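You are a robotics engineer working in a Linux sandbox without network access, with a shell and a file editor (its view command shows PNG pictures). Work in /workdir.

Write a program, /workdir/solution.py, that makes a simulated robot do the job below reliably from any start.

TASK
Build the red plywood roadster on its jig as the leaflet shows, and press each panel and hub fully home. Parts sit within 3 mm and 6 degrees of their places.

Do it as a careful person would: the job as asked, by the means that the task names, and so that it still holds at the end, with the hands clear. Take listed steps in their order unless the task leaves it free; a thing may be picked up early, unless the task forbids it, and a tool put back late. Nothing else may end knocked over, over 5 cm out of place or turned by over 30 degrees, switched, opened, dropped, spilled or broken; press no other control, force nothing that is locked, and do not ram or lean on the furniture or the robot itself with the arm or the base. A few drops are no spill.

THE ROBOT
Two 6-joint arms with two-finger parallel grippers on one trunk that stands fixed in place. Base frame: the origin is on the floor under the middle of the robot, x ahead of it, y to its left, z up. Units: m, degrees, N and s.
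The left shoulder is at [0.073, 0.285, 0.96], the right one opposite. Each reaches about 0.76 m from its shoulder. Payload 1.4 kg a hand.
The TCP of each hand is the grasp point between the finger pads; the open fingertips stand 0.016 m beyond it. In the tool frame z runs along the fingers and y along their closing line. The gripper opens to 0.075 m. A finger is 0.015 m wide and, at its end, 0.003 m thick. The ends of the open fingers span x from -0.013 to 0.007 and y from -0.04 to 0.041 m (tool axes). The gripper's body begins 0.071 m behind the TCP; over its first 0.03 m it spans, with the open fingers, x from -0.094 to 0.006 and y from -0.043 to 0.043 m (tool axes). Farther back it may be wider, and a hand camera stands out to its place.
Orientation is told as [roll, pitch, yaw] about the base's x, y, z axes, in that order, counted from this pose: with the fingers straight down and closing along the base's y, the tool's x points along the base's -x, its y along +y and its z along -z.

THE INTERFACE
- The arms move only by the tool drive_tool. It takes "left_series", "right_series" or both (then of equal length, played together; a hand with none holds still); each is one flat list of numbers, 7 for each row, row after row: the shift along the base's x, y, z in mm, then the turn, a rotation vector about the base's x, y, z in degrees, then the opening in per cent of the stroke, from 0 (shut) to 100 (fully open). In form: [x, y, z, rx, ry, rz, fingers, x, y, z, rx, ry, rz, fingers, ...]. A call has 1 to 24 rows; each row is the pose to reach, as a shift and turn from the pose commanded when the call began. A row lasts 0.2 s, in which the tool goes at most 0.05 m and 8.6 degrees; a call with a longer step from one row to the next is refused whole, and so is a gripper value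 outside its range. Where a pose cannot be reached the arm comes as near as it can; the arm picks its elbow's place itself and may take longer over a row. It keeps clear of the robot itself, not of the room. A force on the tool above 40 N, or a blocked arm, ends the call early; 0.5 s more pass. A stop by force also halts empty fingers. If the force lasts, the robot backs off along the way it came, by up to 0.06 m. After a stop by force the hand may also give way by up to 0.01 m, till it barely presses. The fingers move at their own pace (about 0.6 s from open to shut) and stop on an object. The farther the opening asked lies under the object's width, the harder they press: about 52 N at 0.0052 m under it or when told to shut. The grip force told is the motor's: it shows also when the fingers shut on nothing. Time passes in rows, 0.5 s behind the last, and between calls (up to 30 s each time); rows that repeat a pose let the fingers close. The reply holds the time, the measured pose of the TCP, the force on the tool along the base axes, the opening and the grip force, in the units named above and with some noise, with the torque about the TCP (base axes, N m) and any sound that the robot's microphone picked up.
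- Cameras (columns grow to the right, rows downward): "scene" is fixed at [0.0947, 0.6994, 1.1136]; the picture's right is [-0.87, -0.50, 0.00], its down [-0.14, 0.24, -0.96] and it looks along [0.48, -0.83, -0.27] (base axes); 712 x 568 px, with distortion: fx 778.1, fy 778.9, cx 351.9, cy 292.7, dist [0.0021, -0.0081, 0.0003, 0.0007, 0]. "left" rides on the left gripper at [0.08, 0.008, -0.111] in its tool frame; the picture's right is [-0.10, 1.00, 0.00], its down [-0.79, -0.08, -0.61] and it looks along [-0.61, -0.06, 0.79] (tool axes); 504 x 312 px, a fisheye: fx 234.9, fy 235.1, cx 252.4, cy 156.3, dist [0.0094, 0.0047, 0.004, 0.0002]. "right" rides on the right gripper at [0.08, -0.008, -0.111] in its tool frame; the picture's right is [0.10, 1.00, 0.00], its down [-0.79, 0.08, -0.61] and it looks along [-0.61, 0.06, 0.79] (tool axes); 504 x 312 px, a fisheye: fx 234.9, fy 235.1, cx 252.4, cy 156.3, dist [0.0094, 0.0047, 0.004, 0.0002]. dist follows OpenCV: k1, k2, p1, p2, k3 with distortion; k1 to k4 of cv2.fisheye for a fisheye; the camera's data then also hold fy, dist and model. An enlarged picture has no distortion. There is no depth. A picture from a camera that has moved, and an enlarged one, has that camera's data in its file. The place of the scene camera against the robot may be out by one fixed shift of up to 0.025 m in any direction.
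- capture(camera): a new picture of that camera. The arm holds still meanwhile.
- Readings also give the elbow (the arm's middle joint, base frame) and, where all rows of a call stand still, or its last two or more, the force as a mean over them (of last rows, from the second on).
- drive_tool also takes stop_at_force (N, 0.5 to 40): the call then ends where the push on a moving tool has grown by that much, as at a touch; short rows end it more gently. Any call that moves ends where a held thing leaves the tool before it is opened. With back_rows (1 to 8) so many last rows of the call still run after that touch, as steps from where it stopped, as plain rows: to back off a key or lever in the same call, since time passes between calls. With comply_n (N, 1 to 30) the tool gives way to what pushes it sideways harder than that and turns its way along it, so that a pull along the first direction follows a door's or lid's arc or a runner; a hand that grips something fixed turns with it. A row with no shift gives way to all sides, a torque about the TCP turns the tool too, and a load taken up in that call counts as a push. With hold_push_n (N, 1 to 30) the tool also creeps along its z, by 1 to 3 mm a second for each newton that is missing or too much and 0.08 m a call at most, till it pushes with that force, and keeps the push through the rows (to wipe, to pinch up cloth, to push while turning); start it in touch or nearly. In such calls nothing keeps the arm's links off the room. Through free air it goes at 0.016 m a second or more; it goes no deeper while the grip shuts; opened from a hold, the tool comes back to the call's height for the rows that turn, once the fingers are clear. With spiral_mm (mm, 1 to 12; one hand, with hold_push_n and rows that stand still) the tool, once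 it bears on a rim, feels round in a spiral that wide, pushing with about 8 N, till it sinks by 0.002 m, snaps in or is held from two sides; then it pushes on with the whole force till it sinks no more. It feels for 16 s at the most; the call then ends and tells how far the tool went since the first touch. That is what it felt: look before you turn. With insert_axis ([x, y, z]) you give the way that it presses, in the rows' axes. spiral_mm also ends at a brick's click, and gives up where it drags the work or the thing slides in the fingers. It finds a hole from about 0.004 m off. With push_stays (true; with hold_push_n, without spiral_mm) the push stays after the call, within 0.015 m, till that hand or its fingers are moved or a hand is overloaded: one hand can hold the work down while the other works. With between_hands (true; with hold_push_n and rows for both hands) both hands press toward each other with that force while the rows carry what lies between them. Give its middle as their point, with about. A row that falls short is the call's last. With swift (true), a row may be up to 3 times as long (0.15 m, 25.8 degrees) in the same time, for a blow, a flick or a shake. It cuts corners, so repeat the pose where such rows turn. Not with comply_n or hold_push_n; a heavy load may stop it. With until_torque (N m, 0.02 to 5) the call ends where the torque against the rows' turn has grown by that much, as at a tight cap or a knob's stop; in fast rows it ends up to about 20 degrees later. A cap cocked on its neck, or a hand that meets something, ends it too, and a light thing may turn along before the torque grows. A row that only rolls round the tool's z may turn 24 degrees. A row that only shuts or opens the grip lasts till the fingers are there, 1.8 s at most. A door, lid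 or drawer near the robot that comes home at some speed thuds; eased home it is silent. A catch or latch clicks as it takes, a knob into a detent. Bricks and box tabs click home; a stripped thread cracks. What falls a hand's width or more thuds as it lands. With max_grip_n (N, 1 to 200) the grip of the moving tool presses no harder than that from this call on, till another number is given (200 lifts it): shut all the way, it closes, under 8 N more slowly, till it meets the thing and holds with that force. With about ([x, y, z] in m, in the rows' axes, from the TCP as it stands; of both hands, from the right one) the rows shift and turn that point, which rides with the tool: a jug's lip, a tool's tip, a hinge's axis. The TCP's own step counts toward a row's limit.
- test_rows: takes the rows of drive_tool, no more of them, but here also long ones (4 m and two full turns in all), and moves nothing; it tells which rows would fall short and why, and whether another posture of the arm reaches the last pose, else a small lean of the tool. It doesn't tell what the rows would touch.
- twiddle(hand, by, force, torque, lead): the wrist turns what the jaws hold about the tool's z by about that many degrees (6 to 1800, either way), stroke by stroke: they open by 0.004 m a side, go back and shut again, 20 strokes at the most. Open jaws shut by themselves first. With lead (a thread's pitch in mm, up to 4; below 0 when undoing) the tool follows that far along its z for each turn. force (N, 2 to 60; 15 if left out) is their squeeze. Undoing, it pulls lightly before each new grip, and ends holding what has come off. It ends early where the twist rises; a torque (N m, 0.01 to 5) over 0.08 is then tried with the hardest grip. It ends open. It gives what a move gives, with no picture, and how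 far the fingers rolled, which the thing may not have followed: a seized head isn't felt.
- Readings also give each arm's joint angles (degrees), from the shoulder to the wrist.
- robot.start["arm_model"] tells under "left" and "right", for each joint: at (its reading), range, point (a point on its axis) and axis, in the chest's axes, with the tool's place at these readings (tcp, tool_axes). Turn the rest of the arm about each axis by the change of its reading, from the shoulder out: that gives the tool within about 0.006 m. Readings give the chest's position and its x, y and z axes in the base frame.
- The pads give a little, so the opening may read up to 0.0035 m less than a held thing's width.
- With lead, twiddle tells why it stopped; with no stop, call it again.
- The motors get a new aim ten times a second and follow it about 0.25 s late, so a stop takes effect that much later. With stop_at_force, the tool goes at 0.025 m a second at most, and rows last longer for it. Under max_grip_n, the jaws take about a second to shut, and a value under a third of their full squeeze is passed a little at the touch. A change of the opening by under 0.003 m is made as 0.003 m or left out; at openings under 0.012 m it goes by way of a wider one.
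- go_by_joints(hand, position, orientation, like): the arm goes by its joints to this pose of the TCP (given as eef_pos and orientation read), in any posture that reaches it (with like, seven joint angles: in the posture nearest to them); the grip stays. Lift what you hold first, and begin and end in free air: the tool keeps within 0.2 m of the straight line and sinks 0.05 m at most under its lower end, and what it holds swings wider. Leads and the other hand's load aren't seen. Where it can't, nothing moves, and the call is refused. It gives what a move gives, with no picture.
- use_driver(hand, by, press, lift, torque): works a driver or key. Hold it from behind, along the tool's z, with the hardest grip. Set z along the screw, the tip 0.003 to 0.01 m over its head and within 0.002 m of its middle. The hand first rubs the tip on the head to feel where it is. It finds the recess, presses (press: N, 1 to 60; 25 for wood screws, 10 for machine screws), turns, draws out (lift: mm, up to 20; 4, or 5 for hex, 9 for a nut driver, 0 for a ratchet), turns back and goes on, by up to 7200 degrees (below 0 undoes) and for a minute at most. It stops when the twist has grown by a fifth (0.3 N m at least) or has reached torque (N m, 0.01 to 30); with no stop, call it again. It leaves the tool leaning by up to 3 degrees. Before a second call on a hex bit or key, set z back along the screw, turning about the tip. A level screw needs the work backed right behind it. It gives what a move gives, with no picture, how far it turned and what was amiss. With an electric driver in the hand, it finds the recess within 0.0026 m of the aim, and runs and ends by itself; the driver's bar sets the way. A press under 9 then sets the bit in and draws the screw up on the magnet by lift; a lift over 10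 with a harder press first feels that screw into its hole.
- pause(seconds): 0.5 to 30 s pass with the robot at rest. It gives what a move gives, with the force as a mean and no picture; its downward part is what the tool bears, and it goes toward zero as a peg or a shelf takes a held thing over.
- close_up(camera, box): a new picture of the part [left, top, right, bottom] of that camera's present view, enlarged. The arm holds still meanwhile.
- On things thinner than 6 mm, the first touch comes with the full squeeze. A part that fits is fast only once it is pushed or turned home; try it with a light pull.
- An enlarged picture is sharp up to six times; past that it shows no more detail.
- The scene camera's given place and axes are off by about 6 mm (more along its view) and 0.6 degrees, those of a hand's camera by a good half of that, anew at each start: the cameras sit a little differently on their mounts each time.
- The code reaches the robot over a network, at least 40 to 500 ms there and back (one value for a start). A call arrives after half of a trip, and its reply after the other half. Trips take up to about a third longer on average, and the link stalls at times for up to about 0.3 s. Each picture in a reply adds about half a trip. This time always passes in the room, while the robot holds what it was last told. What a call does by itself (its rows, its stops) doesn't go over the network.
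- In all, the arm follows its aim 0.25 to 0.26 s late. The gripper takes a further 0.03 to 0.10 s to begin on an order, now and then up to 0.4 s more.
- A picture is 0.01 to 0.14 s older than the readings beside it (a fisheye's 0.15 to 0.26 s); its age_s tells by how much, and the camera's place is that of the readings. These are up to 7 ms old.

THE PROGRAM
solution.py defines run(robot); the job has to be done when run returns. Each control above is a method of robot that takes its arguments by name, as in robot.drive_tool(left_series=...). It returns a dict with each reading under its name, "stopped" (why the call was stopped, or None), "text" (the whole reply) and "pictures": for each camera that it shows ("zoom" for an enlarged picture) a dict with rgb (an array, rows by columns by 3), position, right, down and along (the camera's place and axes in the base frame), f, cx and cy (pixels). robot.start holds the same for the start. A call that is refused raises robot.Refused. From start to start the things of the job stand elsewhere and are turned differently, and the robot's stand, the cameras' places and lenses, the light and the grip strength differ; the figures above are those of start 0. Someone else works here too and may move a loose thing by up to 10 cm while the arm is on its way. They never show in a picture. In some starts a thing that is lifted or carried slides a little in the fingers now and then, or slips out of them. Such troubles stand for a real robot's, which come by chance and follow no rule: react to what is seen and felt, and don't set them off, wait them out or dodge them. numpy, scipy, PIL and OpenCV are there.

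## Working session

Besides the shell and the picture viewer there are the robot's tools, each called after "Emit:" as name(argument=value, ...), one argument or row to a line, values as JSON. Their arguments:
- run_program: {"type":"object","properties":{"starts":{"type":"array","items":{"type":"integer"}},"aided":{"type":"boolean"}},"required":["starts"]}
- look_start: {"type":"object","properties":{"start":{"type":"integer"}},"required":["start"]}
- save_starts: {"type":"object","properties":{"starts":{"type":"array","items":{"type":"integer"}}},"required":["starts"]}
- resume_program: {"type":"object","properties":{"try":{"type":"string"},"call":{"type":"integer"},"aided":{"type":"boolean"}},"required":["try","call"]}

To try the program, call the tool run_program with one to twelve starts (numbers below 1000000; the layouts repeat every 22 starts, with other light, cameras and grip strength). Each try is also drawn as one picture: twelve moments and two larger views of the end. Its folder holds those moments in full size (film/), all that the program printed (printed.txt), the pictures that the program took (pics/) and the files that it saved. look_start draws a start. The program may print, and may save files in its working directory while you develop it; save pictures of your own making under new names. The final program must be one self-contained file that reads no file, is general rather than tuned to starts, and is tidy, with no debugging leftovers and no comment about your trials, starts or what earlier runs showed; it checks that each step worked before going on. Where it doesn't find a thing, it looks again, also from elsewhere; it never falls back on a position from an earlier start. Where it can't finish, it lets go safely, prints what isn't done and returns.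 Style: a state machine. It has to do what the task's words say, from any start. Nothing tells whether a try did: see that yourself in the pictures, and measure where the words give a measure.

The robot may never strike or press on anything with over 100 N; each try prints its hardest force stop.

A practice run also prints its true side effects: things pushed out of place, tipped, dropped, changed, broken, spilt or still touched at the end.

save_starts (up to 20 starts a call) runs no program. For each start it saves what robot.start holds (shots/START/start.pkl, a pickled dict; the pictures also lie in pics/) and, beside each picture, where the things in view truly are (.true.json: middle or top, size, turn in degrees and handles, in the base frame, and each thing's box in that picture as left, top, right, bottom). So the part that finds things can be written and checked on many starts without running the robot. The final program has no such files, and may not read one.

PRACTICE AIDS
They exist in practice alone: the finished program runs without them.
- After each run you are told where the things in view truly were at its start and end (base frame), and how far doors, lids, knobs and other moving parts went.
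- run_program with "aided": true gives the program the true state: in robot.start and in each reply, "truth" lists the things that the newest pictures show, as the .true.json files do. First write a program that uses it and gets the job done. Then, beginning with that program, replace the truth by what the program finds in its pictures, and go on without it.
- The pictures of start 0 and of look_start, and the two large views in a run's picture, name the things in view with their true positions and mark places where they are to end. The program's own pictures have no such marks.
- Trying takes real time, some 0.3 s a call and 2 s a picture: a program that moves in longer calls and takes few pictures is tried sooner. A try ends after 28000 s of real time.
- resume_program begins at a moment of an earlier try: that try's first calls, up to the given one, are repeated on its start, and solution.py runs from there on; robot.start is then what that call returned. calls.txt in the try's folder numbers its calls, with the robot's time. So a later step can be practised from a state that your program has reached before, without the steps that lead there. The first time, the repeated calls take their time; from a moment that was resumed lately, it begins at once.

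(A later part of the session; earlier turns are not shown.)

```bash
        choices = HUB_PRESSING if hub else GRASPS[place.kind]
        choices = [grasp for grasp in choices if not hub or (self.seat(0) @ grasp.pose)[:3, 2] @ self.way > 0]
        holds = [hold for arm in self.rig.arms for hold in site.holds(arm, choices, 1)]
        if not holds:
            raise Trouble(f"the {place.name} is out of reach")
        self.route = [min(holds, key=lambda hold: hold.cost + 2 * self.pressers.count(hold.arm))]
        note("== again", self.arm.name, self.route[0].cost)
        self.rest(self.rig.other(self.arm))
        self.take(self.route[0], self.way if hub else -Z, [self.car], lambda: self.seat(self.height()),
                  LIGHT_GRIP if hub else 200)
        if not hub:
            return "insert"
        self.advance(0, 3)
        self.arm.grip(0)
        self.world.put(self.part, self.arm.tool, self.seat(1.5), (0.3, 1.5, 0.3), 2)
        self.observe()
        note("== touched", self.misfit().round(1), difference(self.arm.tool.pose, self.seat(0) @ self.route[0].grasp.pose))
        return "press"

    def recover(self):
        """Gets the hands clear after a setback, and goes on from where the part is now."""
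        part, lost = self.part, False
        for arm in self.rig.arms:
            if arm.load and (arm.empty or self.rig.snapped):
                lost = not self.rig.snapped
                self.world.put(part, self.world.table if lost else self.stubs if self.place.level else self.car,
                               part.pose if lost else self.seat(0))
        for arm in sorted(self.rig.arms, key=lambda arm: len(arm.load)):
            if arm.way_out and not arm.load:
                arm.grip(max(arm.width + 8, arm.opening))
            arm.leave()
        if self.car is None or part is None or self.missing():
            return "survey"
        if part.carrier.name == "tool":
            if self.setbacks not in (3, 6):
                self.world.shake(part, self.arm.tool.pose @ shift(PINCH), (2, 0.1, 2), (1, 5, 1))
                return "carry"
            self.put_down(self.arm)
        if part.carrier in (self.car, self.stubs):
            return "check"
        if "rack" in part.carrier.name and self.setbacks % 2:
            self.mislay(part.carrier)
            self.part = None
            return "survey"
        return "search"

    def search(self):
        """Finds a part that has slipped, fallen or been moved."""
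        part, holder = self.part, self.part.carrier
        guesses = [part.pose]
        if self.home is not None and norm(self.misfit()[:3]) < self.place.entry + 15:
            guesses.append(self.seat(1.5))
        if not self.seek(part, guesses):
            raise Trouble(f"the {part.name} is nowhere to be seen")
        self.choose_home(part.pose)
        if self.engaged():
            self.world.put(part, self.stubs if self.place.level else self.car, part.pose, 1, 2)
            return "regrasp"
        return "choose"

    def give_up(self):
        for arm in self.rig.arms:
            arm.leave()
            if arm.load and not arm.empty:
                self.put_down(arm)
        return "finish"

    def finish(self):
        for arm in self.rig.arms:
            self.rest(arm)
        return "report"

    def report(self):
        undone = [place.name for place in self.places if place not in self.built]
        print("Not done: " + ", ".join(undone) if undone else "The roadster is built.")


def run(robot):
    Job(robot).run()
E
python3 - <<'E'
import sys; sys.path.insert(0,'dev')
from ed import *
sub(70,'''    Where the part turns as the fingers shut, the tool comes at it in another pose."""

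    def __init__(self, pose, width, play, cost, approach=None):
''','''    Where the part turns as the fingers shut, the tool comes at it in another pose. Not all are fit to put it in."""

    def __init__(self, pose, width, play, cost, approach=None, fit=True):
        self.fit = fit
''')
sub(70,'toward)]), width, play, cost)','toward)]), width, play, 0, fit=False)')
sub(70,'width, play, toward, cost=0.0):','width, play, toward):')
sub(70,'abs(skew) / 5, swing @ grasp.pose)','abs(skew) / 5, swing @ grasp.pose, False)')
sub(70,'''    for arm in [held.arm] if held else rig.arms:
        for end in target''','''    for arm in [held.arm] * held.grasp.fit if held else rig.arms:
        for end in target''')
w=open('dev/wrap.py').read()
w=w.replace("def report(*w): log(*w); OPT.get('quiet') or print(*w)","def note(*w): log(*w)\n_print = print\ndef print(*w):\n    if w and str(w[0]).startswith('Setback'): log('TROUBLE', *w); isinstance(sys.exc_info()[1], Trouble) or log(traceback.format_exc())\n    _print(' '.join(map(str, w))[:110])")
open('dev/wrap.py','w').write(w)
f=open('dev/fake.py').read()
f=f.replace("    job.stock=[p for h in job.found.values() for p in W.carried(h) if p is not job.car]\n","").replace("[p for p in job.stock if p.name==pl.kind][0];job.stock.remove(p);","[p for h in job.found.values() for p in job.world.carried(h) if p.name==pl.kind][0];")
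open('dev/fake.py','w').write(f)
f=open('dev/sim.py').read()
f=f.replace("G['report']=rep","G['note']=rep;Arm.synchronise=lambda s:None").replace("def grip(s,o):","def grip(s,o,force=200):").replace("s.width=o if o>0 or not hasattr(JOB,'_w') else JOB._w-.6","s.width=o if o>0 else JOB._w-.6").replace(";del s._w","")
open('dev/sim.py','w').write(f)
E
cd dev && (python3 sim.py 0 1 2 3 4 5 6 7 8 9 > /tmp/s1.txt 2>&1 &) ; timeout 570 python3 sim.py 10 11 12 13 14 15 16 17 18 19 > /tmp/s2.txt 2>&1; cat /tmp/s1.txt /tmp/s2.txt | cut -c1-170
```

```text
layout 0 [508. -51.]
left side pick ['    return shift(pivot + motion[:3]) @ turn(motion[3:]) @ shift(-pivot)', '                                                                ^^^^^^', "Type
    0s
layout 1 [508. 100.]
    left side choose | == left side 9.9 ['left', 'left']
left side pick ['    return shift(pivot + motion[:3]) @ turn(motion[3:]) @ shift(-pivot)', '                                                                ^^^^^^', "Type
    1s
layout 2 [558. 100.]
    left side choose | == left side 20.2 ['left', 'right', 'right']
left side pick ['    return shift(pivot + motion[:3]) @ turn(motion[3:]) @ shift(-pivot)', '                                                                ^^^^^^', "Type
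    1s
layout 3 [ 458. -101.]
left side pick ['    return shift(pivot + motion[:3]) @ turn(motion[3:]) @ shift(-pivot)', '                                                                ^^^^^^', "Type
    0s
layout 4 [509.  98.]
left side pick ['    return shift(pivot + motion[:3]) @ turn(motion[3:]) @ shift(-pivot)', '                                                                ^^^^^^', "Type
    0s
layout 5 [508. -99.]
left side pick ['    return shift(pivot + motion[:3]) @ turn(motion[3:]) @ shift(-pivot)', '                                                                ^^^^^^', "Type
    0s
layout 6 [558.  -1.]
    left side choose | == left side 17.9 ['left', 'right', 'right']
left side pick ['    return shift(pivot + motion[:3]) @ turn(motion[3:]) @ shift(-pivot)', '                                                                ^^^^^^', "Type
    2s
layout 7 [558.   0.]
    left side choose | == left side 21.8 ['left', 'right', 'right']
left side pick ['    return shift(pivot + motion[:3]) @ turn(motion[3:]) @ shift(-pivot)', '                                                                ^^^^^^', "Type
    3s
layout 8 [ 508. -100.]
left side pick ['    return shift(pivot + motion[:3]) @ turn(motion[3:]) @ shift(-pivot)', '                                                                ^^^^^^', "Type
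    0s
layout 9 [509.  99.]
    left side choose | == left side 20.6 ['left', 'right', 'right']
left side pick ['    return shift(pivot + motion[:3]) @ turn(motion[3:]) @ shift(-pivot)', '                                                                ^^^^^^', "Type
    1s
layout 10 [507.  -0.]
left side pick ['    return shift(pivot + motion[:3]) @ turn(motion[3:]) @ shift(-pivot)', '                                                                ^^^^^^', "Type
    1s
layout 11 [458. -50.]
left side pick ['    return shift(pivot + motion[:3]) @ turn(motion[3:]) @ shift(-pivot)', '                                                                ^^^^^^', "Type
    0s
layout 12 [508.   1.]
left side pick ['    return shift(pivot + motion[:3]) @ turn(motion[3:]) @ shift(-pivot)', '                                                                ^^^^^^', "Type
    2s
layout 13 [508. 100.]
    left side choose | == left side 20.7 ['left', 'right', 'right']
left side pick ['    return shift(pivot + motion[:3]) @ turn(motion[3:]) @ shift(-pivot)', '                                                                ^^^^^^', "Type
    1s
layout 14 [508.  48.]
left side pick ['    return shift(pivot + motion[:3]) @ turn(motion[3:]) @ shift(-pivot)', '                                                                ^^^^^^', "Type
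    1s
layout 15 [508. 100.]
    left side choose | == left side 9.8 ['left', 'left']
left side pick ['    return shift(pivot + motion[:3]) @ turn(motion[3:]) @ shift(-pivot)', '                                                                ^^^^^^', "Type
    1s
layout 16 [508. -99.]
    left side choose | == left side 16.8 ['left', 'right', 'right']
left side pick ['    return shift(pivot + motion[:3]) @ turn(motion[3:]) @ shift(-pivot)', '                                                                ^^^^^^', "Type
    1s
layout 17 [458.  48.]
left side pick ['    return shift(pivot + motion[:3]) @ turn(motion[3:]) @ shift(-pivot)', '                                                                ^^^^^^', "Type
    0s
layout 18 [558.  -1.]
    left side choose | == left side 20.2 ['left', 'right', 'right']
left side pick ['    return shift(pivot + motion[:3]) @ turn(motion[3:]) @ shift(-pivot)', '                                                                ^^^^^^', "Type
    1s
layout 19 [ 558. -101.]
    left side choose | == left side 21.9 ['left', 'right', 'right']
left side pick ['    return shift(pivot + motion[:3]) @ turn(motion[3:]) @ shift(-pivot)', '                                                                ^^^^^^', "Type
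    3s
```

```bash
cd /workdir; wc -l src/*; ls dev runs | head -100
```

```text
    96 src/10_geometry.py
   248 src/20_solids.py
   140 src/30_models.py
   208 src/40_vision.py
    73 src/45_search.py
    71 src/47_stray.py
    91 src/50_world.py
    81 src/55_kinematics.py
   295 src/60_arm.py
   271 src/70_planner.py
   210 src/80_cell.py
   416 src/90_job.py
  2200 total
dev:
P.json
a3.py
a7.py
ba.py
base0.py
base1.py
d1.py
d2.py
d3.py
d4.py
d5.py
d6.py
d7.py
d8.py
d9.py
e1.py
e10.py
e11.py
e12.py
e13.py
e14.py
e15.py
e16.py
e17.py
e2.py
e3.py
e4.py
e5.py
e6.py
e7.py
e8.py
e9.py
ed.py
f1.py
f2.py
f3.py
f4.py
f5.py
f6.py
fake.py
g1.py
ident.py
k0.py
k1.py
kin.py
layouts.pkl
lib.py
mont.py
mounts.pkl
mv.py
p1.py
p2.py
p3.py
plot.py
pm.py
r1.py
r2.py
r3.py
r4.py
r5.py
s1.py
s2.py
s3.py
sim.py
sum.sh
t1.py
t2.py
t3.py
t4.py
tools.py
wrap.py

runs:
002_start1
003_start0
004_start0
005_start0
006_start0
007_start0
008_start0
009_start15
010_start15
011_start0
011_start10
011_start14
011_start3
011_start5
011_start9
012_start0
013_start0
013_start1
014_start0
014_start3
015_start3
016_start3
017_start3
018_start3
019_start3
020_start3
```

```bash
cd /workdir; cat src/10_geometry* src/20_solids* src/30_models*
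```

```text
"""Builds the red plywood roadster on its jig.

Lengths are in mm, angles in degrees, poses are 4 x 4 matrices in the base frame.

Every part is known as a cut-out of plywood. The hand cameras match these shapes against their pictures, which tells
where a hand truly is, how a part lies in the fingers and whether it has gone home. The arms are steered on that.
"""
import itertools

import cv2
import numpy as np
from scipy.spatial.transform import Rotation

# ---------------------------------------------------------------------------------------------------------- geometry

X, Y, Z = np.eye(3)
ROW_TIME = 0.2


def turn(vector):
    """The pose that turns by a rotation vector."""
    pose = np.eye(4)
    pose[:3, :3] = cv2.Rodrigues(np.radians(np.asarray(vector, float)))[0]
    return pose


def shift(x, y=None, z=None):
    pose = np.eye(4)
    pose[:3, 3] = x if y is None else (x, y, z)
    return pose


def frame(u, v, origin=(0, 0, 0)):
    """The pose whose first two axes are u and v."""
    pose = shift(origin)
    pose[:3, :3] = np.array([u, v, np.cross(u, v)], float).T
    return pose


def inverse(pose):
    result = np.eye(4)
    result[:3, :3] = pose[:3, :3].T
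    result[:3, 3] = -pose[:3, :3].T @ pose[:3, 3]
    return result


def apply(pose, points):
    return np.asarray(points, float) @ pose[:3, :3].T + pose[:3, 3]


def twist(motion, pivot):
    """The pose that turns by motion[3:] about the pivot and shifts it by motion[:3]."""
    return shift(pivot + motion[:3]) @ turn(motion[3:]) @ shift(-pivot)


def difference(to, start):
    """Shift and rotation vector that take one pose to another."""
    rotation = Rotation.from_matrix(to[:3, :3] @ start[:3, :3].T)
    return np.r_[to[:3, 3] - start[:3, 3], rotation.as_rotvec(degrees=True)]


def moved(pose, motion):
    return twist(np.asarray(motion, float), pose[:3, 3]) @ pose


def line(start, goal, speed):
    """The poses on the straight way to a goal, one for each row of a move at a speed."""
    step = difference(goal, start)
    count = int(max(norm(step[:3]), 3 * norm(step[3:])) / (speed * ROW_TIME)) + 2
    return [moved(start, step * (k + 1) / count) for k in range(count)]


def norm(vectors):
    return np.linalg.norm(vectors, axis=-1)


def unit(vectors):
    return vectors / np.maximum(norm(vectors), 1e-12)[..., None]


def heading(vector):
    return np.degrees(np.arctan2(vector[1], vector[0]))


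def spread(shifts, turns, axes=None):
    """Covariance of a motion, from standard deviations along and about the axes of a pose."""
    deviations = np.r_[np.ones(3) * shifts, np.ones(3) * turns]
    basis = np.kron(np.eye(2), np.eye(3) if axes is None else axes[:3, :3])
    return basis @ np.diag(deviations ** 2) @ basis.T


def whitening(covariance):
    """The matrix that measures a motion in standard deviations."""
    return np.linalg.cholesky(np.linalg.inv(covariance)).T


# ------------------------------------------------------------------------------------------------------------ solids

(NOTHING, TABLE, PALE, BURNT, BEECH, RED, BLACK, WHITE, YELLOW, ORANGE, LEATHER, METAL, HAND) = range(13)
COLOURS = np.array([(0, 0, 0), (62, 155, 160), (228, 208, 160), (112, 72, 42), (172, 128, 80), (178, 52, 42),
                    (66, 58, 58), (232, 230, 220), (235, 195, 55), (225, 130, 45), (112, 66, 54), (190, 190, 190),
                    (66, 66, 66)], float)


def arc(u, v, radius, start, end, count):
    angles = np.radians(np.linspace(start, end, count))
    return list(zip(u + radius * np.cos(angles), v + radius * np.sin(angles)))


def circle(u, v, radius, count=24):
    return arc(u, v, radius, 0, 360, count + 1)[:-1]


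def rectangle(u0, u1, v0, v1):
    return [(u0, v0), (u1, v0), (u1, v1), (u0, v1)]


def mirrored(half):
    """An outline from its right half, given from the bottom up."""
    return list(half) + [(-u, v) for u, v in half[::-1] if u]


def wound(points, sense):
    ring = np.array(points, float)
    after = np.roll(ring, -1, axis=0)
    area = np.sum(ring[:, 0] * after[:, 1] - ring[:, 1] * after[:, 0])
    return ring if area * sense > 0 else ring[::-1]


class Slab:
    """A flat cut-out: an outline with holes in the u-v plane of its frame, and prints on both faces."""

    def __init__(self, outline, holes=(), prints=(), thickness=6.0, face=PALE, rim=BURNT, pose=None, sharp=True):
        self.pose = np.eye(4) if pose is None else pose
        self.half, self.face, self.rim, self.sharp = thickness / 2, face, rim, sharp
        self.rings = [wound(outline, 1)] + [wound(hole, -1) for hole in holes]
        self.prints = [(wound(ring, 1), colour) for ring, colour in prints]
        self.starts = np.vstack(self.rings)
        self.runs = np.vstack([np.roll(ring, -1, axis=0) - ring for ring in self.rings])
        self.normals = unit(self.runs[:, ::-1] * (1, -1))
        self.low = np.r_[self.starts.min(0), -self.half]
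        self.high = np.r_[self.starts.max(0), self.half]
        self.scale = min(20.0, 1000 / np.sqrt(np.prod((self.high - self.low)[:2])))
        self.map = self.painted()

    def painted(self):
        width, height = ((self.high - self.low)[:2] * self.scale).astype(int) + 2
        picture = np.zeros((height, width), np.uint8)
        layers = [(self.rings[0], self.face)] + self.prints + [(ring, NOTHING) for ring in self.rings[1:]]
        for ring, colour in layers:
            corners = np.round((ring - self.low[:2]) * self.scale * 16).astype(np.int32)
            cv2.fillPoly(picture, [corners], int(colour), shift=4)
        return picture

    def colour_at(self, points):
        cells = np.round((points - self.low[:2]) * self.scale).astype(int)
        inside = (cells >= 0).all(1) & (cells < self.map.shape[::-1]).all(1)
        colours = np.zeros(len(points), np.uint8)
        colours[inside] = self.map[cells[inside, 1], cells[inside, 0]]
        return colours

    def hit(self, origin, rays, limit):
        """Which rays meet the slab nearer than their limit, with depth, colour and normal there."""
        rays = np.where(np.abs(rays) < 1e-9, 1e-9, rays)
        first, second = (self.low - origin) / rays, (self.high - origin) / rays
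        enter, leave = np.minimum(first, second).max(1), np.maximum(first, second).min(1)
        chosen = np.flatnonzero((enter <= leave) & (leave > 0) & (enter < limit))
        rays = rays[chosen]
        depth, colour, normal = np.full(len(chosen), np.inf), np.zeros(len(chosen), np.uint8), np.zeros_like(rays)
        if len(chosen) and abs(origin[2]) > self.half:
            reach = (np.sign(origin[2]) * self.half - origin[2]) / rays[:, 2]
            colour = self.colour_at(origin[:2] + reach[:, None] * rays[:, :2])
            depth[colour > 0] = reach[colour > 0]
            normal[:, 2] = np.sign(origin[2])
        rest = np.flatnonzero(colour == 0)
        facing = np.flatnonzero(np.sum((origin[:2] - self.starts) * self.normals, 1) > 0)
        if len(rest) and len(facing):
            to, run, ray = self.starts[facing] - origin[:2], self.runs[facing], rays[rest, None]
            cross = ray[..., 0] * run[:, 1] - ray[..., 1] * run[:, 0] + 1e-12
            reach = (to[:, 0] * run[:, 1] - to[:, 1] * run[:, 0]) / cross
            along = (to[:, 0] * ray[..., 1] - to[:, 1] * ray[..., 0]) / cross
            missed = (along < 0) | (along > 1) | (reach <= 0) | (np.abs(origin[2] + reach * ray[..., 2]) > self.half)
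            reach[missed] = np.inf
            depth[rest], colour[rest] = reach.min(1), self.rim
            normal[rest] = np.c_[self.normals[facing[reach.argmin(1)]], np.zeros(len(rest))]
        nearer = depth < limit[chosen]
        return chosen[nearer], depth[nearer], colour[nearer], normal[nearer]

    def lines(self):
        """The edges that can show in a picture, as pairs of points in the frame of the body."""
        pairs = []
        for ring in self.rings + [ring for ring, _ in self.prints]:
            for w in (-self.half, self.half):
                corners = np.c_[ring, np.full(len(ring), w)]
                pairs += zip(corners, np.roll(corners, -1, axis=0))
        for ring in self.rings:
            runs = unit(np.roll(ring, -1, axis=0) - ring)
            for corner in ring[np.sum(runs * np.roll(runs, 1, axis=0), 1) < 0.87]:
                pairs.append((np.r_[corner, -self.half], np.r_[corner, self.half]))
        return apply(self.pose, pairs)

    def distance(self, points, within):
        """How far the nearest of some points, in the frame of the body, lies outside the slab, up to a limit."""
        points = apply(inverse(self.pose), points)
        points = points[np.maximum(self.low - points, points - self.high).max(1) < max(within, 0)]
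        if not len(points):
            return within
        to = points[:, None, :2] - self.starts
        share = np.clip(np.sum(to * self.runs, 2) / np.sum(self.runs ** 2, 1), 0, 1)
        across = norm(to - share[..., None] * self.runs).min(1)
        across[self.colour_at(points[:, :2]) > 0] *= -1
        above = np.abs(points[:, 2]) - self.half
        outside = np.hypot(np.maximum(across, 0), np.maximum(above, 0))
        return min(within, (outside + np.minimum(np.maximum(across, above), 0)).min())


class Taper:
    """A solid between two level rectangles, each given as x0, x1, y0, y1, z."""

    def __init__(self, first, second, colour, sharp=False):
        self.pose, self.face, self.sharp = np.eye(4), colour, sharp
        self.corners = np.array([[(u, v, level[4]) for u, v in rectangle(*level[:4])] for level in (first, second)])
        lower, upper = self.corners
        faces = [lower, upper] + [np.array([lower[k - 1], lower[k], upper[k], upper[k - 1]]) for k in range(4)]
        normals = unit(np.array([np.cross(face[2] - face[0], face[3] - face[1]) for face in faces], float))
        middles = np.mean(faces, 1)
        self.normals = normals * np.sign(np.sum(normals * (middles - middles.mean(0)), 1))[:, None]
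        self.heights = np.sum(self.normals * middles, 1)

    def hit(self, origin, rays, limit):
        rate = rays @ self.normals.T + 1e-12
        reach = (self.heights - self.normals @ origin) / rate
        enter = np.where(rate < 0, reach, -np.inf)
        depth = enter.max(1)
        chosen = np.flatnonzero((depth <= np.where(rate > 0, reach, np.inf).min(1)) & (depth > 0) & (depth < limit))
        return chosen, depth[chosen], self.face, self.normals[enter[chosen].argmax(1)]

    def lines(self):
        lower, upper = self.corners
        return np.array([(ring[k - 1], ring[k]) for ring in (lower, upper) for k in range(4)] + list(zip(lower, upper)))

    def distance(self, points, within):
        return min(within, (points @ self.normals.T - self.heights).max(1).min())


def block(x0, x1, y0, y1, z0, z1, colour):
    return Taper((x0, x1, y0, y1, z0), (x0, x1, y0, y1, z1), colour)


class Shape:
    """Slabs joined rigidly, with points along their edges."""

    def __init__(self, *slabs):
        self.slabs = slabs
        points, tangents, sharp, probes = [], [], [], []
        for slab in slabs:
            for start, end in slab.lines():
                probes.append(np.linspace(start, end, 2 + int(norm(end - start) / 4)))
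                count = max(1, int(norm(end - start) / (1.0 if slab.sharp else 3.0)))
                points.append(start + (np.arange(count)[:, None] + 0.5) / count * (end - start))
                tangents += [unit(end - start)] * count
                sharp += [slab.sharp] * count
        order = np.random.default_rng(0).permutation(len(sharp))
        self.points, self.tangents = np.vstack(points)[order], np.array(tangents)[order]
        self.sharp, probes = np.array(sharp)[order], np.vstack(probes)
        self.probes = probes[np.unique(probes // 2, axis=0, return_index=True)[1]]
        self.middle = (self.points.min(0) + self.points.max(0)) / 2
        self.radius, self.extent = norm(self.points - self.middle).max() + 1, self.points.max(0) - self.middle


class Body:
    """A shape at a pose, which is counted from its carrier if it has one."""

    def __init__(self, name, shape, local=None, carrier=None):
        self.name, self.shape, self.carrier = name, shape, carrier
        self.local = self.usual = np.eye(4) if local is None else local

    @property
    def pose(self):
        return self.local if self.carrier is None else self.carrier.pose @ self.local

    @pose.setter
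    def pose(self, pose):
        self.local = pose if self.carrier is None else inverse(self.carrier.pose) @ pose

    @property
    def middle(self):
        return apply(self.pose, self.shape.middle)

    def attach(self, carrier):
        pose = self.pose
        self.carrier = carrier
        self.pose = pose

    def effect(self, pivot):
        """How an error along and about the body's own axes moves it, as a motion about the pivot."""
        axes, lever = self.pose[:3, :3], pivot - self.pose[:3, 3]
        return np.block([[axes, np.radians(np.cross(axes.T, lever).T)], [0 * axes, axes]])

    def correct(self, error):
        self.local = self.local @ shift(error[:3]) @ turn(error[3:])

    @property
    def probes(self):
        return apply(self.pose, self.shape.probes)

    def distance(self, points, within):
        """How far the nearest of the points lies outside the body, up to a limit."""
        local = apply(inverse(self.pose), points)
        local = local[(np.abs(local - self.shape.middle) < self.shape.extent + within).all(1)]
        return min(slab.distance(local, within) for slab in self.shape.slabs) if len(local) else within


def clearance(bodies, others, within=10.0):
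    """The least gap between two groups of bodies, up to a limit."""
    for other in others:
        near = [body for body in bodies
                if norm(body.middle - other.middle) < body.shape.radius + other.shape.radius + within]
        if near and within > 0:
            within = other.distance(np.vstack([body.probes for body in near]), within)
            within = min(body.distance(other.probes, within) for body in near) if other.name != "table" else within
    return within


def cast(bodies, origin, rays):
    """Depth, material, normal and body number of the first thing on each ray."""
    depth, colour = np.full(len(rays), np.inf), np.zeros(len(rays), np.uint8)
    normal, owner = np.zeros_like(rays), np.full(len(rays), -1)
    for number, body in enumerate(bodies):
        to = body.middle - origin
        near = np.flatnonzero(norm(np.cross(rays, to)) < body.shape.radius)
        for slab in body.shape.slabs if len(near) else ():
            pose = body.pose @ slab.pose
            hit, reach, material, facing = slab.hit(apply(inverse(pose), origin), rays[near] @ pose[:3, :3],
                                                    depth[near])
            hit = near[hit]
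            depth[hit], colour[hit], normal[hit], owner[hit] = reach, material, facing @ pose[:3, :3].T, number
    return depth, colour, normal, owner


def shaded(colour, normal):
    return COLOURS[colour] * (0.66 + 0.34 * normal[:, 2:])


# ------------------------------------------------------------------------------------------- the kit and the workplace
# The car's frame has x from nose to tail and its origin in the middle of the floor's top face. A part's own frame is
# parallel to it when the part is in place.

TABLE_HEIGHT, FLOOR_HEIGHT, POCKET_HEIGHT, STAND_HEIGHT = 740.0, 26.0, 7.0, 14.0
LEAFLET_X = 730.0
ACROSS, ALONG = frame(Y, Z), frame(X, Z)
AXLES, TRACK, AXLE_HEIGHT, STUB_END = (-70, 70), 33, 8, 59.5
RADIATOR_X, FRONT_WALL_X, WINDSCREEN_X, REAR_WALL_X, TAILBOARD_X = STATIONS = (-103, -36, -14, 46, 103)


def slot(u, edge, bottom, edge_beyond=None):
    """The corners of a chamfered slot that opens at an edge, counter-clockwise round the panel."""
    sign = np.sign(edge - bottom)
    beyond = edge if edge_beyond is None else edge_beyond
    return [(u + sign * 4.8, edge), (u + sign * 3.2, edge - sign * 1.6), (u + sign * 3.2, bottom),
            (u - sign * 3.2, bottom), (u - sign * 3.2, beyond - sign * 1.6), (u - sign * 4.8, beyond)]


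def lengthwise(half):
    """An outline that is symmetric about u, from (half width, u) pairs."""
    return [(u, v) for v, u in mirrored(half)]


def mortise(u, half_width):
    return rectangle(u - 3.27, u + 3.27, -half_width - 0.27, half_width + 0.27)


def chassis_shape():
    floor = arc(109, 31, 5, 0, 90, 4) + arc(-109, 31, 5, 90, 180, 4)
    axle = mirrored([(44, 0), (44, 3), (57.9, 3), (STUB_END, 4.6), (STUB_END, 11.4), (57.9, 13), (44, 13), (44, 20)]
                    + slot(TRACK, 20, 11))
    bumper = lengthwise([(38, -114), (42.5, -113), (42.5, -118.4), (14, -125.2)])
    return Shape(Slab(floor + [(-u, -v) for u, v in floor], [mortise(x, 8) for x in STATIONS], pose=shift(0, 0, -3)),
                 *[Slab(axle, pose=shift(x, 0, 0) @ ACROSS) for x in AXLES],
                 Slab(bumper, face=BLACK, pose=shift(0, 0, -3)),
                 block(10.3, 31.6, -26.6, 26.6, 0, 12, LEATHER), block(31.6, 37.8, -26.6, 26.6, 0, 27.2, LEATHER))


def jig_shape():
    stops = [(-132.8, -125, -14, 14), (116, 124, -14, 14), (-21.8, 21.8, 36.8, 42), (-21.8, 21.8, -42, -36.8)]
    return Shape(block(-108, 108, -30, 30, 0, FLOOR_HEIGHT - 6, BEECH), block(-134, 146, -20, 20, 0, 5, BEECH),
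                 *[block(*stop, 0, FLOOR_HEIGHT - 2, BEECH) for stop in stops])


def side_shape():
    door = [(15.2 + 17.2 * u, 36 - 8.3 * v) for u, v in arc(0, 0, 1, 0, 180, 9)]
    outline = ([(-113, 0)] + slot(AXLES[0], 0, 11) + slot(AXLES[1], 0, 11)
               + [(119, 0), (125.5, 10), (126.8, 19), (123.5, 28.4), (119.8, 32.2), (112.2, 36)]
               + slot(TAILBOARD_X, 36, 22) + slot(REAR_WALL_X, 36, 22) + door + [(-4, 40)] + slot(WINDSCREEN_X, 40, 22)
               + [(-21.6, 40), (-24.6, 36)] + slot(FRONT_WALL_X, 36, 22) + slot(RADIATOR_X, 36, 22) + [(-113, 36)])
    return Shape(Slab(outline, prints=[(circle(14, 17, 7.5), WHITE)], face=RED, pose=ALONG))


FEET = [(6.4, -5), (8, -3.4), (8, 0)] + slot(TRACK, 0, 22, 8) + [(43, 8), (43, 34)]


def cross_shape(tab, holes=(), prints=(), face=PALE):
    outline = mirrored(FEET + [(40, 37), (30, 38), (27, 44), (tab, 44), (tab, 50.4), (tab - 1.6, 52)])
    return Shape(Slab(outline, holes, prints, face=face, pose=ACROSS))


def lamps(radius, colour):
    return [(circle(u, 30, radius, 16), colour) for u in (-TRACK, TRACK)]


def windscreen_shape():
    outline = mirrored(FEET + [(39, 39), (33.2, 74.5), (31, 79), (26.7, 82), (0, 84)])
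    return Shape(Slab(outline, [mirrored([(28, 52), (25, 74), (0, 76)])], pose=ACROSS))


def wheel_shape():
    ring = [(circle(0, 0, 24.65, 48), WHITE), (circle(0, 0, 23.5, 48), BLACK)]
    return Shape(Slab(circle(0, 0, 28, 48), [circle(0, 0, 6.2)], ring, face=BLACK, pose=ALONG))


SHAPES = {
    "chassis": chassis_shape(),
    "side": side_shape(),
    "wall": cross_shape(15, holes=[circle(0, 22, 8)]),
    "radiator": cross_shape(10, face=BLACK, prints=lamps(5.3, YELLOW) + [
        (rectangle(u - 0.85, u + 0.85, 6, 38), METAL) for u in range(-18, 19, 6)]),
    "tailboard": cross_shape(6, face=RED, prints=lamps(4, ORANGE) + [(rectangle(-16, 16, 14, 26), WHITE)]),
    "windscreen": windscreen_shape(),
    "engine cover": Shape(Slab(lengthwise([(22.3, -44.5), (24.3, -42.5), (28, -10.5), (28, 42.5), (26, 44.5)]),
                               [mortise(-33.5, 10), mortise(33.5, 15)], [(rectangle(-27.5, 27.5, -5, 5), WHITE)],
                               face=RED)),
    "rear deck": Shape(Slab(lengthwise([(26, -40), (28, -38), (28, 16), (18, 38), (0, 40)]),
                            [mortise(-30, 15), mortise(27, 6)],
                            [(circle(-2, 0, 17, 32), BLACK), (circle(-2, 0, 9), RED)], face=RED)),
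    "wheel": wheel_shape(),
    "hub": Shape(Slab(circle(0, 0, 13, 32), [rectangle(-3.2, 3.2, -5.2, 5.2)], pose=ALONG)),
    "side rack": Shape(block(-35, 35, -130, 130, 0, 18, BEECH)),
    "panel rack": Shape(block(-52, 52, -105, 105, 0, 17.7, BEECH)),
    "wheel rack": Shape(block(-56, 56, -110, 110, 0, 15.7, BEECH)),
    "cover stand": Shape(block(-32, 32, -19, 19, 0, STAND_HEIGHT, BEECH)),
    "deck stand": Shape(block(-32, 32, -19, 19, 0, STAND_HEIGHT, BEECH)),
    "jig": jig_shape(),
    "table": Shape(block(150, 1100, -800, 800, TABLE_HEIGHT - 30, TABLE_HEIGHT, TABLE)),
}


def pocket(kind, x, y, z, yaw=0):
    return kind, shift(x, y, POCKET_HEIGHT + z) @ turn(yaw * Z)


POCKETS = {
    "jig": [("chassis", shift(0, 0, FLOOR_HEIGHT))],
    "cover stand": [("engine cover", shift(0, 0, STAND_HEIGHT + 3))],
    "deck stand": [("rear deck", shift(0, 0, STAND_HEIGHT + 3))],
    "side rack": [pocket("side", x, 7, 0, -90) for x in (-21, 21)],
    "panel rack": [pocket("radiator", -38, 50, 5), pocket("tailboard", -38, -50, 5), pocket("wall", 0, 50, 5),
                   pocket("wall", 0, -50, 5), pocket("windscreen", 39, 0, 5)],
    "wheel rack": [pocket("wheel", x, y, 28, 90) for x in (0, 42) for y in (-45, 45)]
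                  + [pocket("hub", -42, y, 13, 90) for y in (-90, -30, 30, 90)],
}
LYING, STANDING = ((0.5, 0.5, 0.05), (0.1, 0.1, 0.5)), (0.4, 0.8)


def finger_shape(sign):
    levels = [(-4, 5.5, 0, 1.7, 16), (-7, 7, 0, 1.75, 14.5), (-28, 8.1, 0, 6.4, -13.9), (-37, 8.3, 0.8, 10.5, -24),
              (-57, 8.6, 1.7, 15.4, -36), (-94, 9, 3, 22.7, -54), (-94, 9, 3, 22.7, -62)]
    back = [(-11, -9, 1.9, 2.3, 10), (-48, -37, 3.5, 9, -24), (-90, -80, 4, 16, -45)]
    pieces = []
    for rectangles, sharp in ((levels, True), (back, False)):
        rectangles = [(x0, x1, sign * y0, sign * y1, z) for x0, x1, y0, y1, z in rectangles]
        pieces += [Taper(first, second, HAND, sharp) for first, second in zip(rectangles, rectangles[1:])]
    return Shape(*pieces)


SHAPES.update({
    "finger": finger_shape(1),
    "thumb": finger_shape(-1),
    "palm": Shape(block(-94, 9, -44, 44, -101, -61, HAND), block(-74, -14, -30, 30, -200, -101, HAND)),
    "forearm": Shape(block(-40, 275, -42, 42, 15, 100, HAND)),
    "wrist": Shape(block(-35, 110, -45, 45, -40, 75, HAND)),
    "mount": Shape(block(-14, 80, -8, 8, -126, -114, HAND),
                   Slab(rectangle(-11.5, 11.5, -11.5, 11.5), thickness=23, face=HAND, rim=HAND, sharp=False,
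                        pose=shift(87, 0, -120) @ turn(-37.6 * Y))),
})
```

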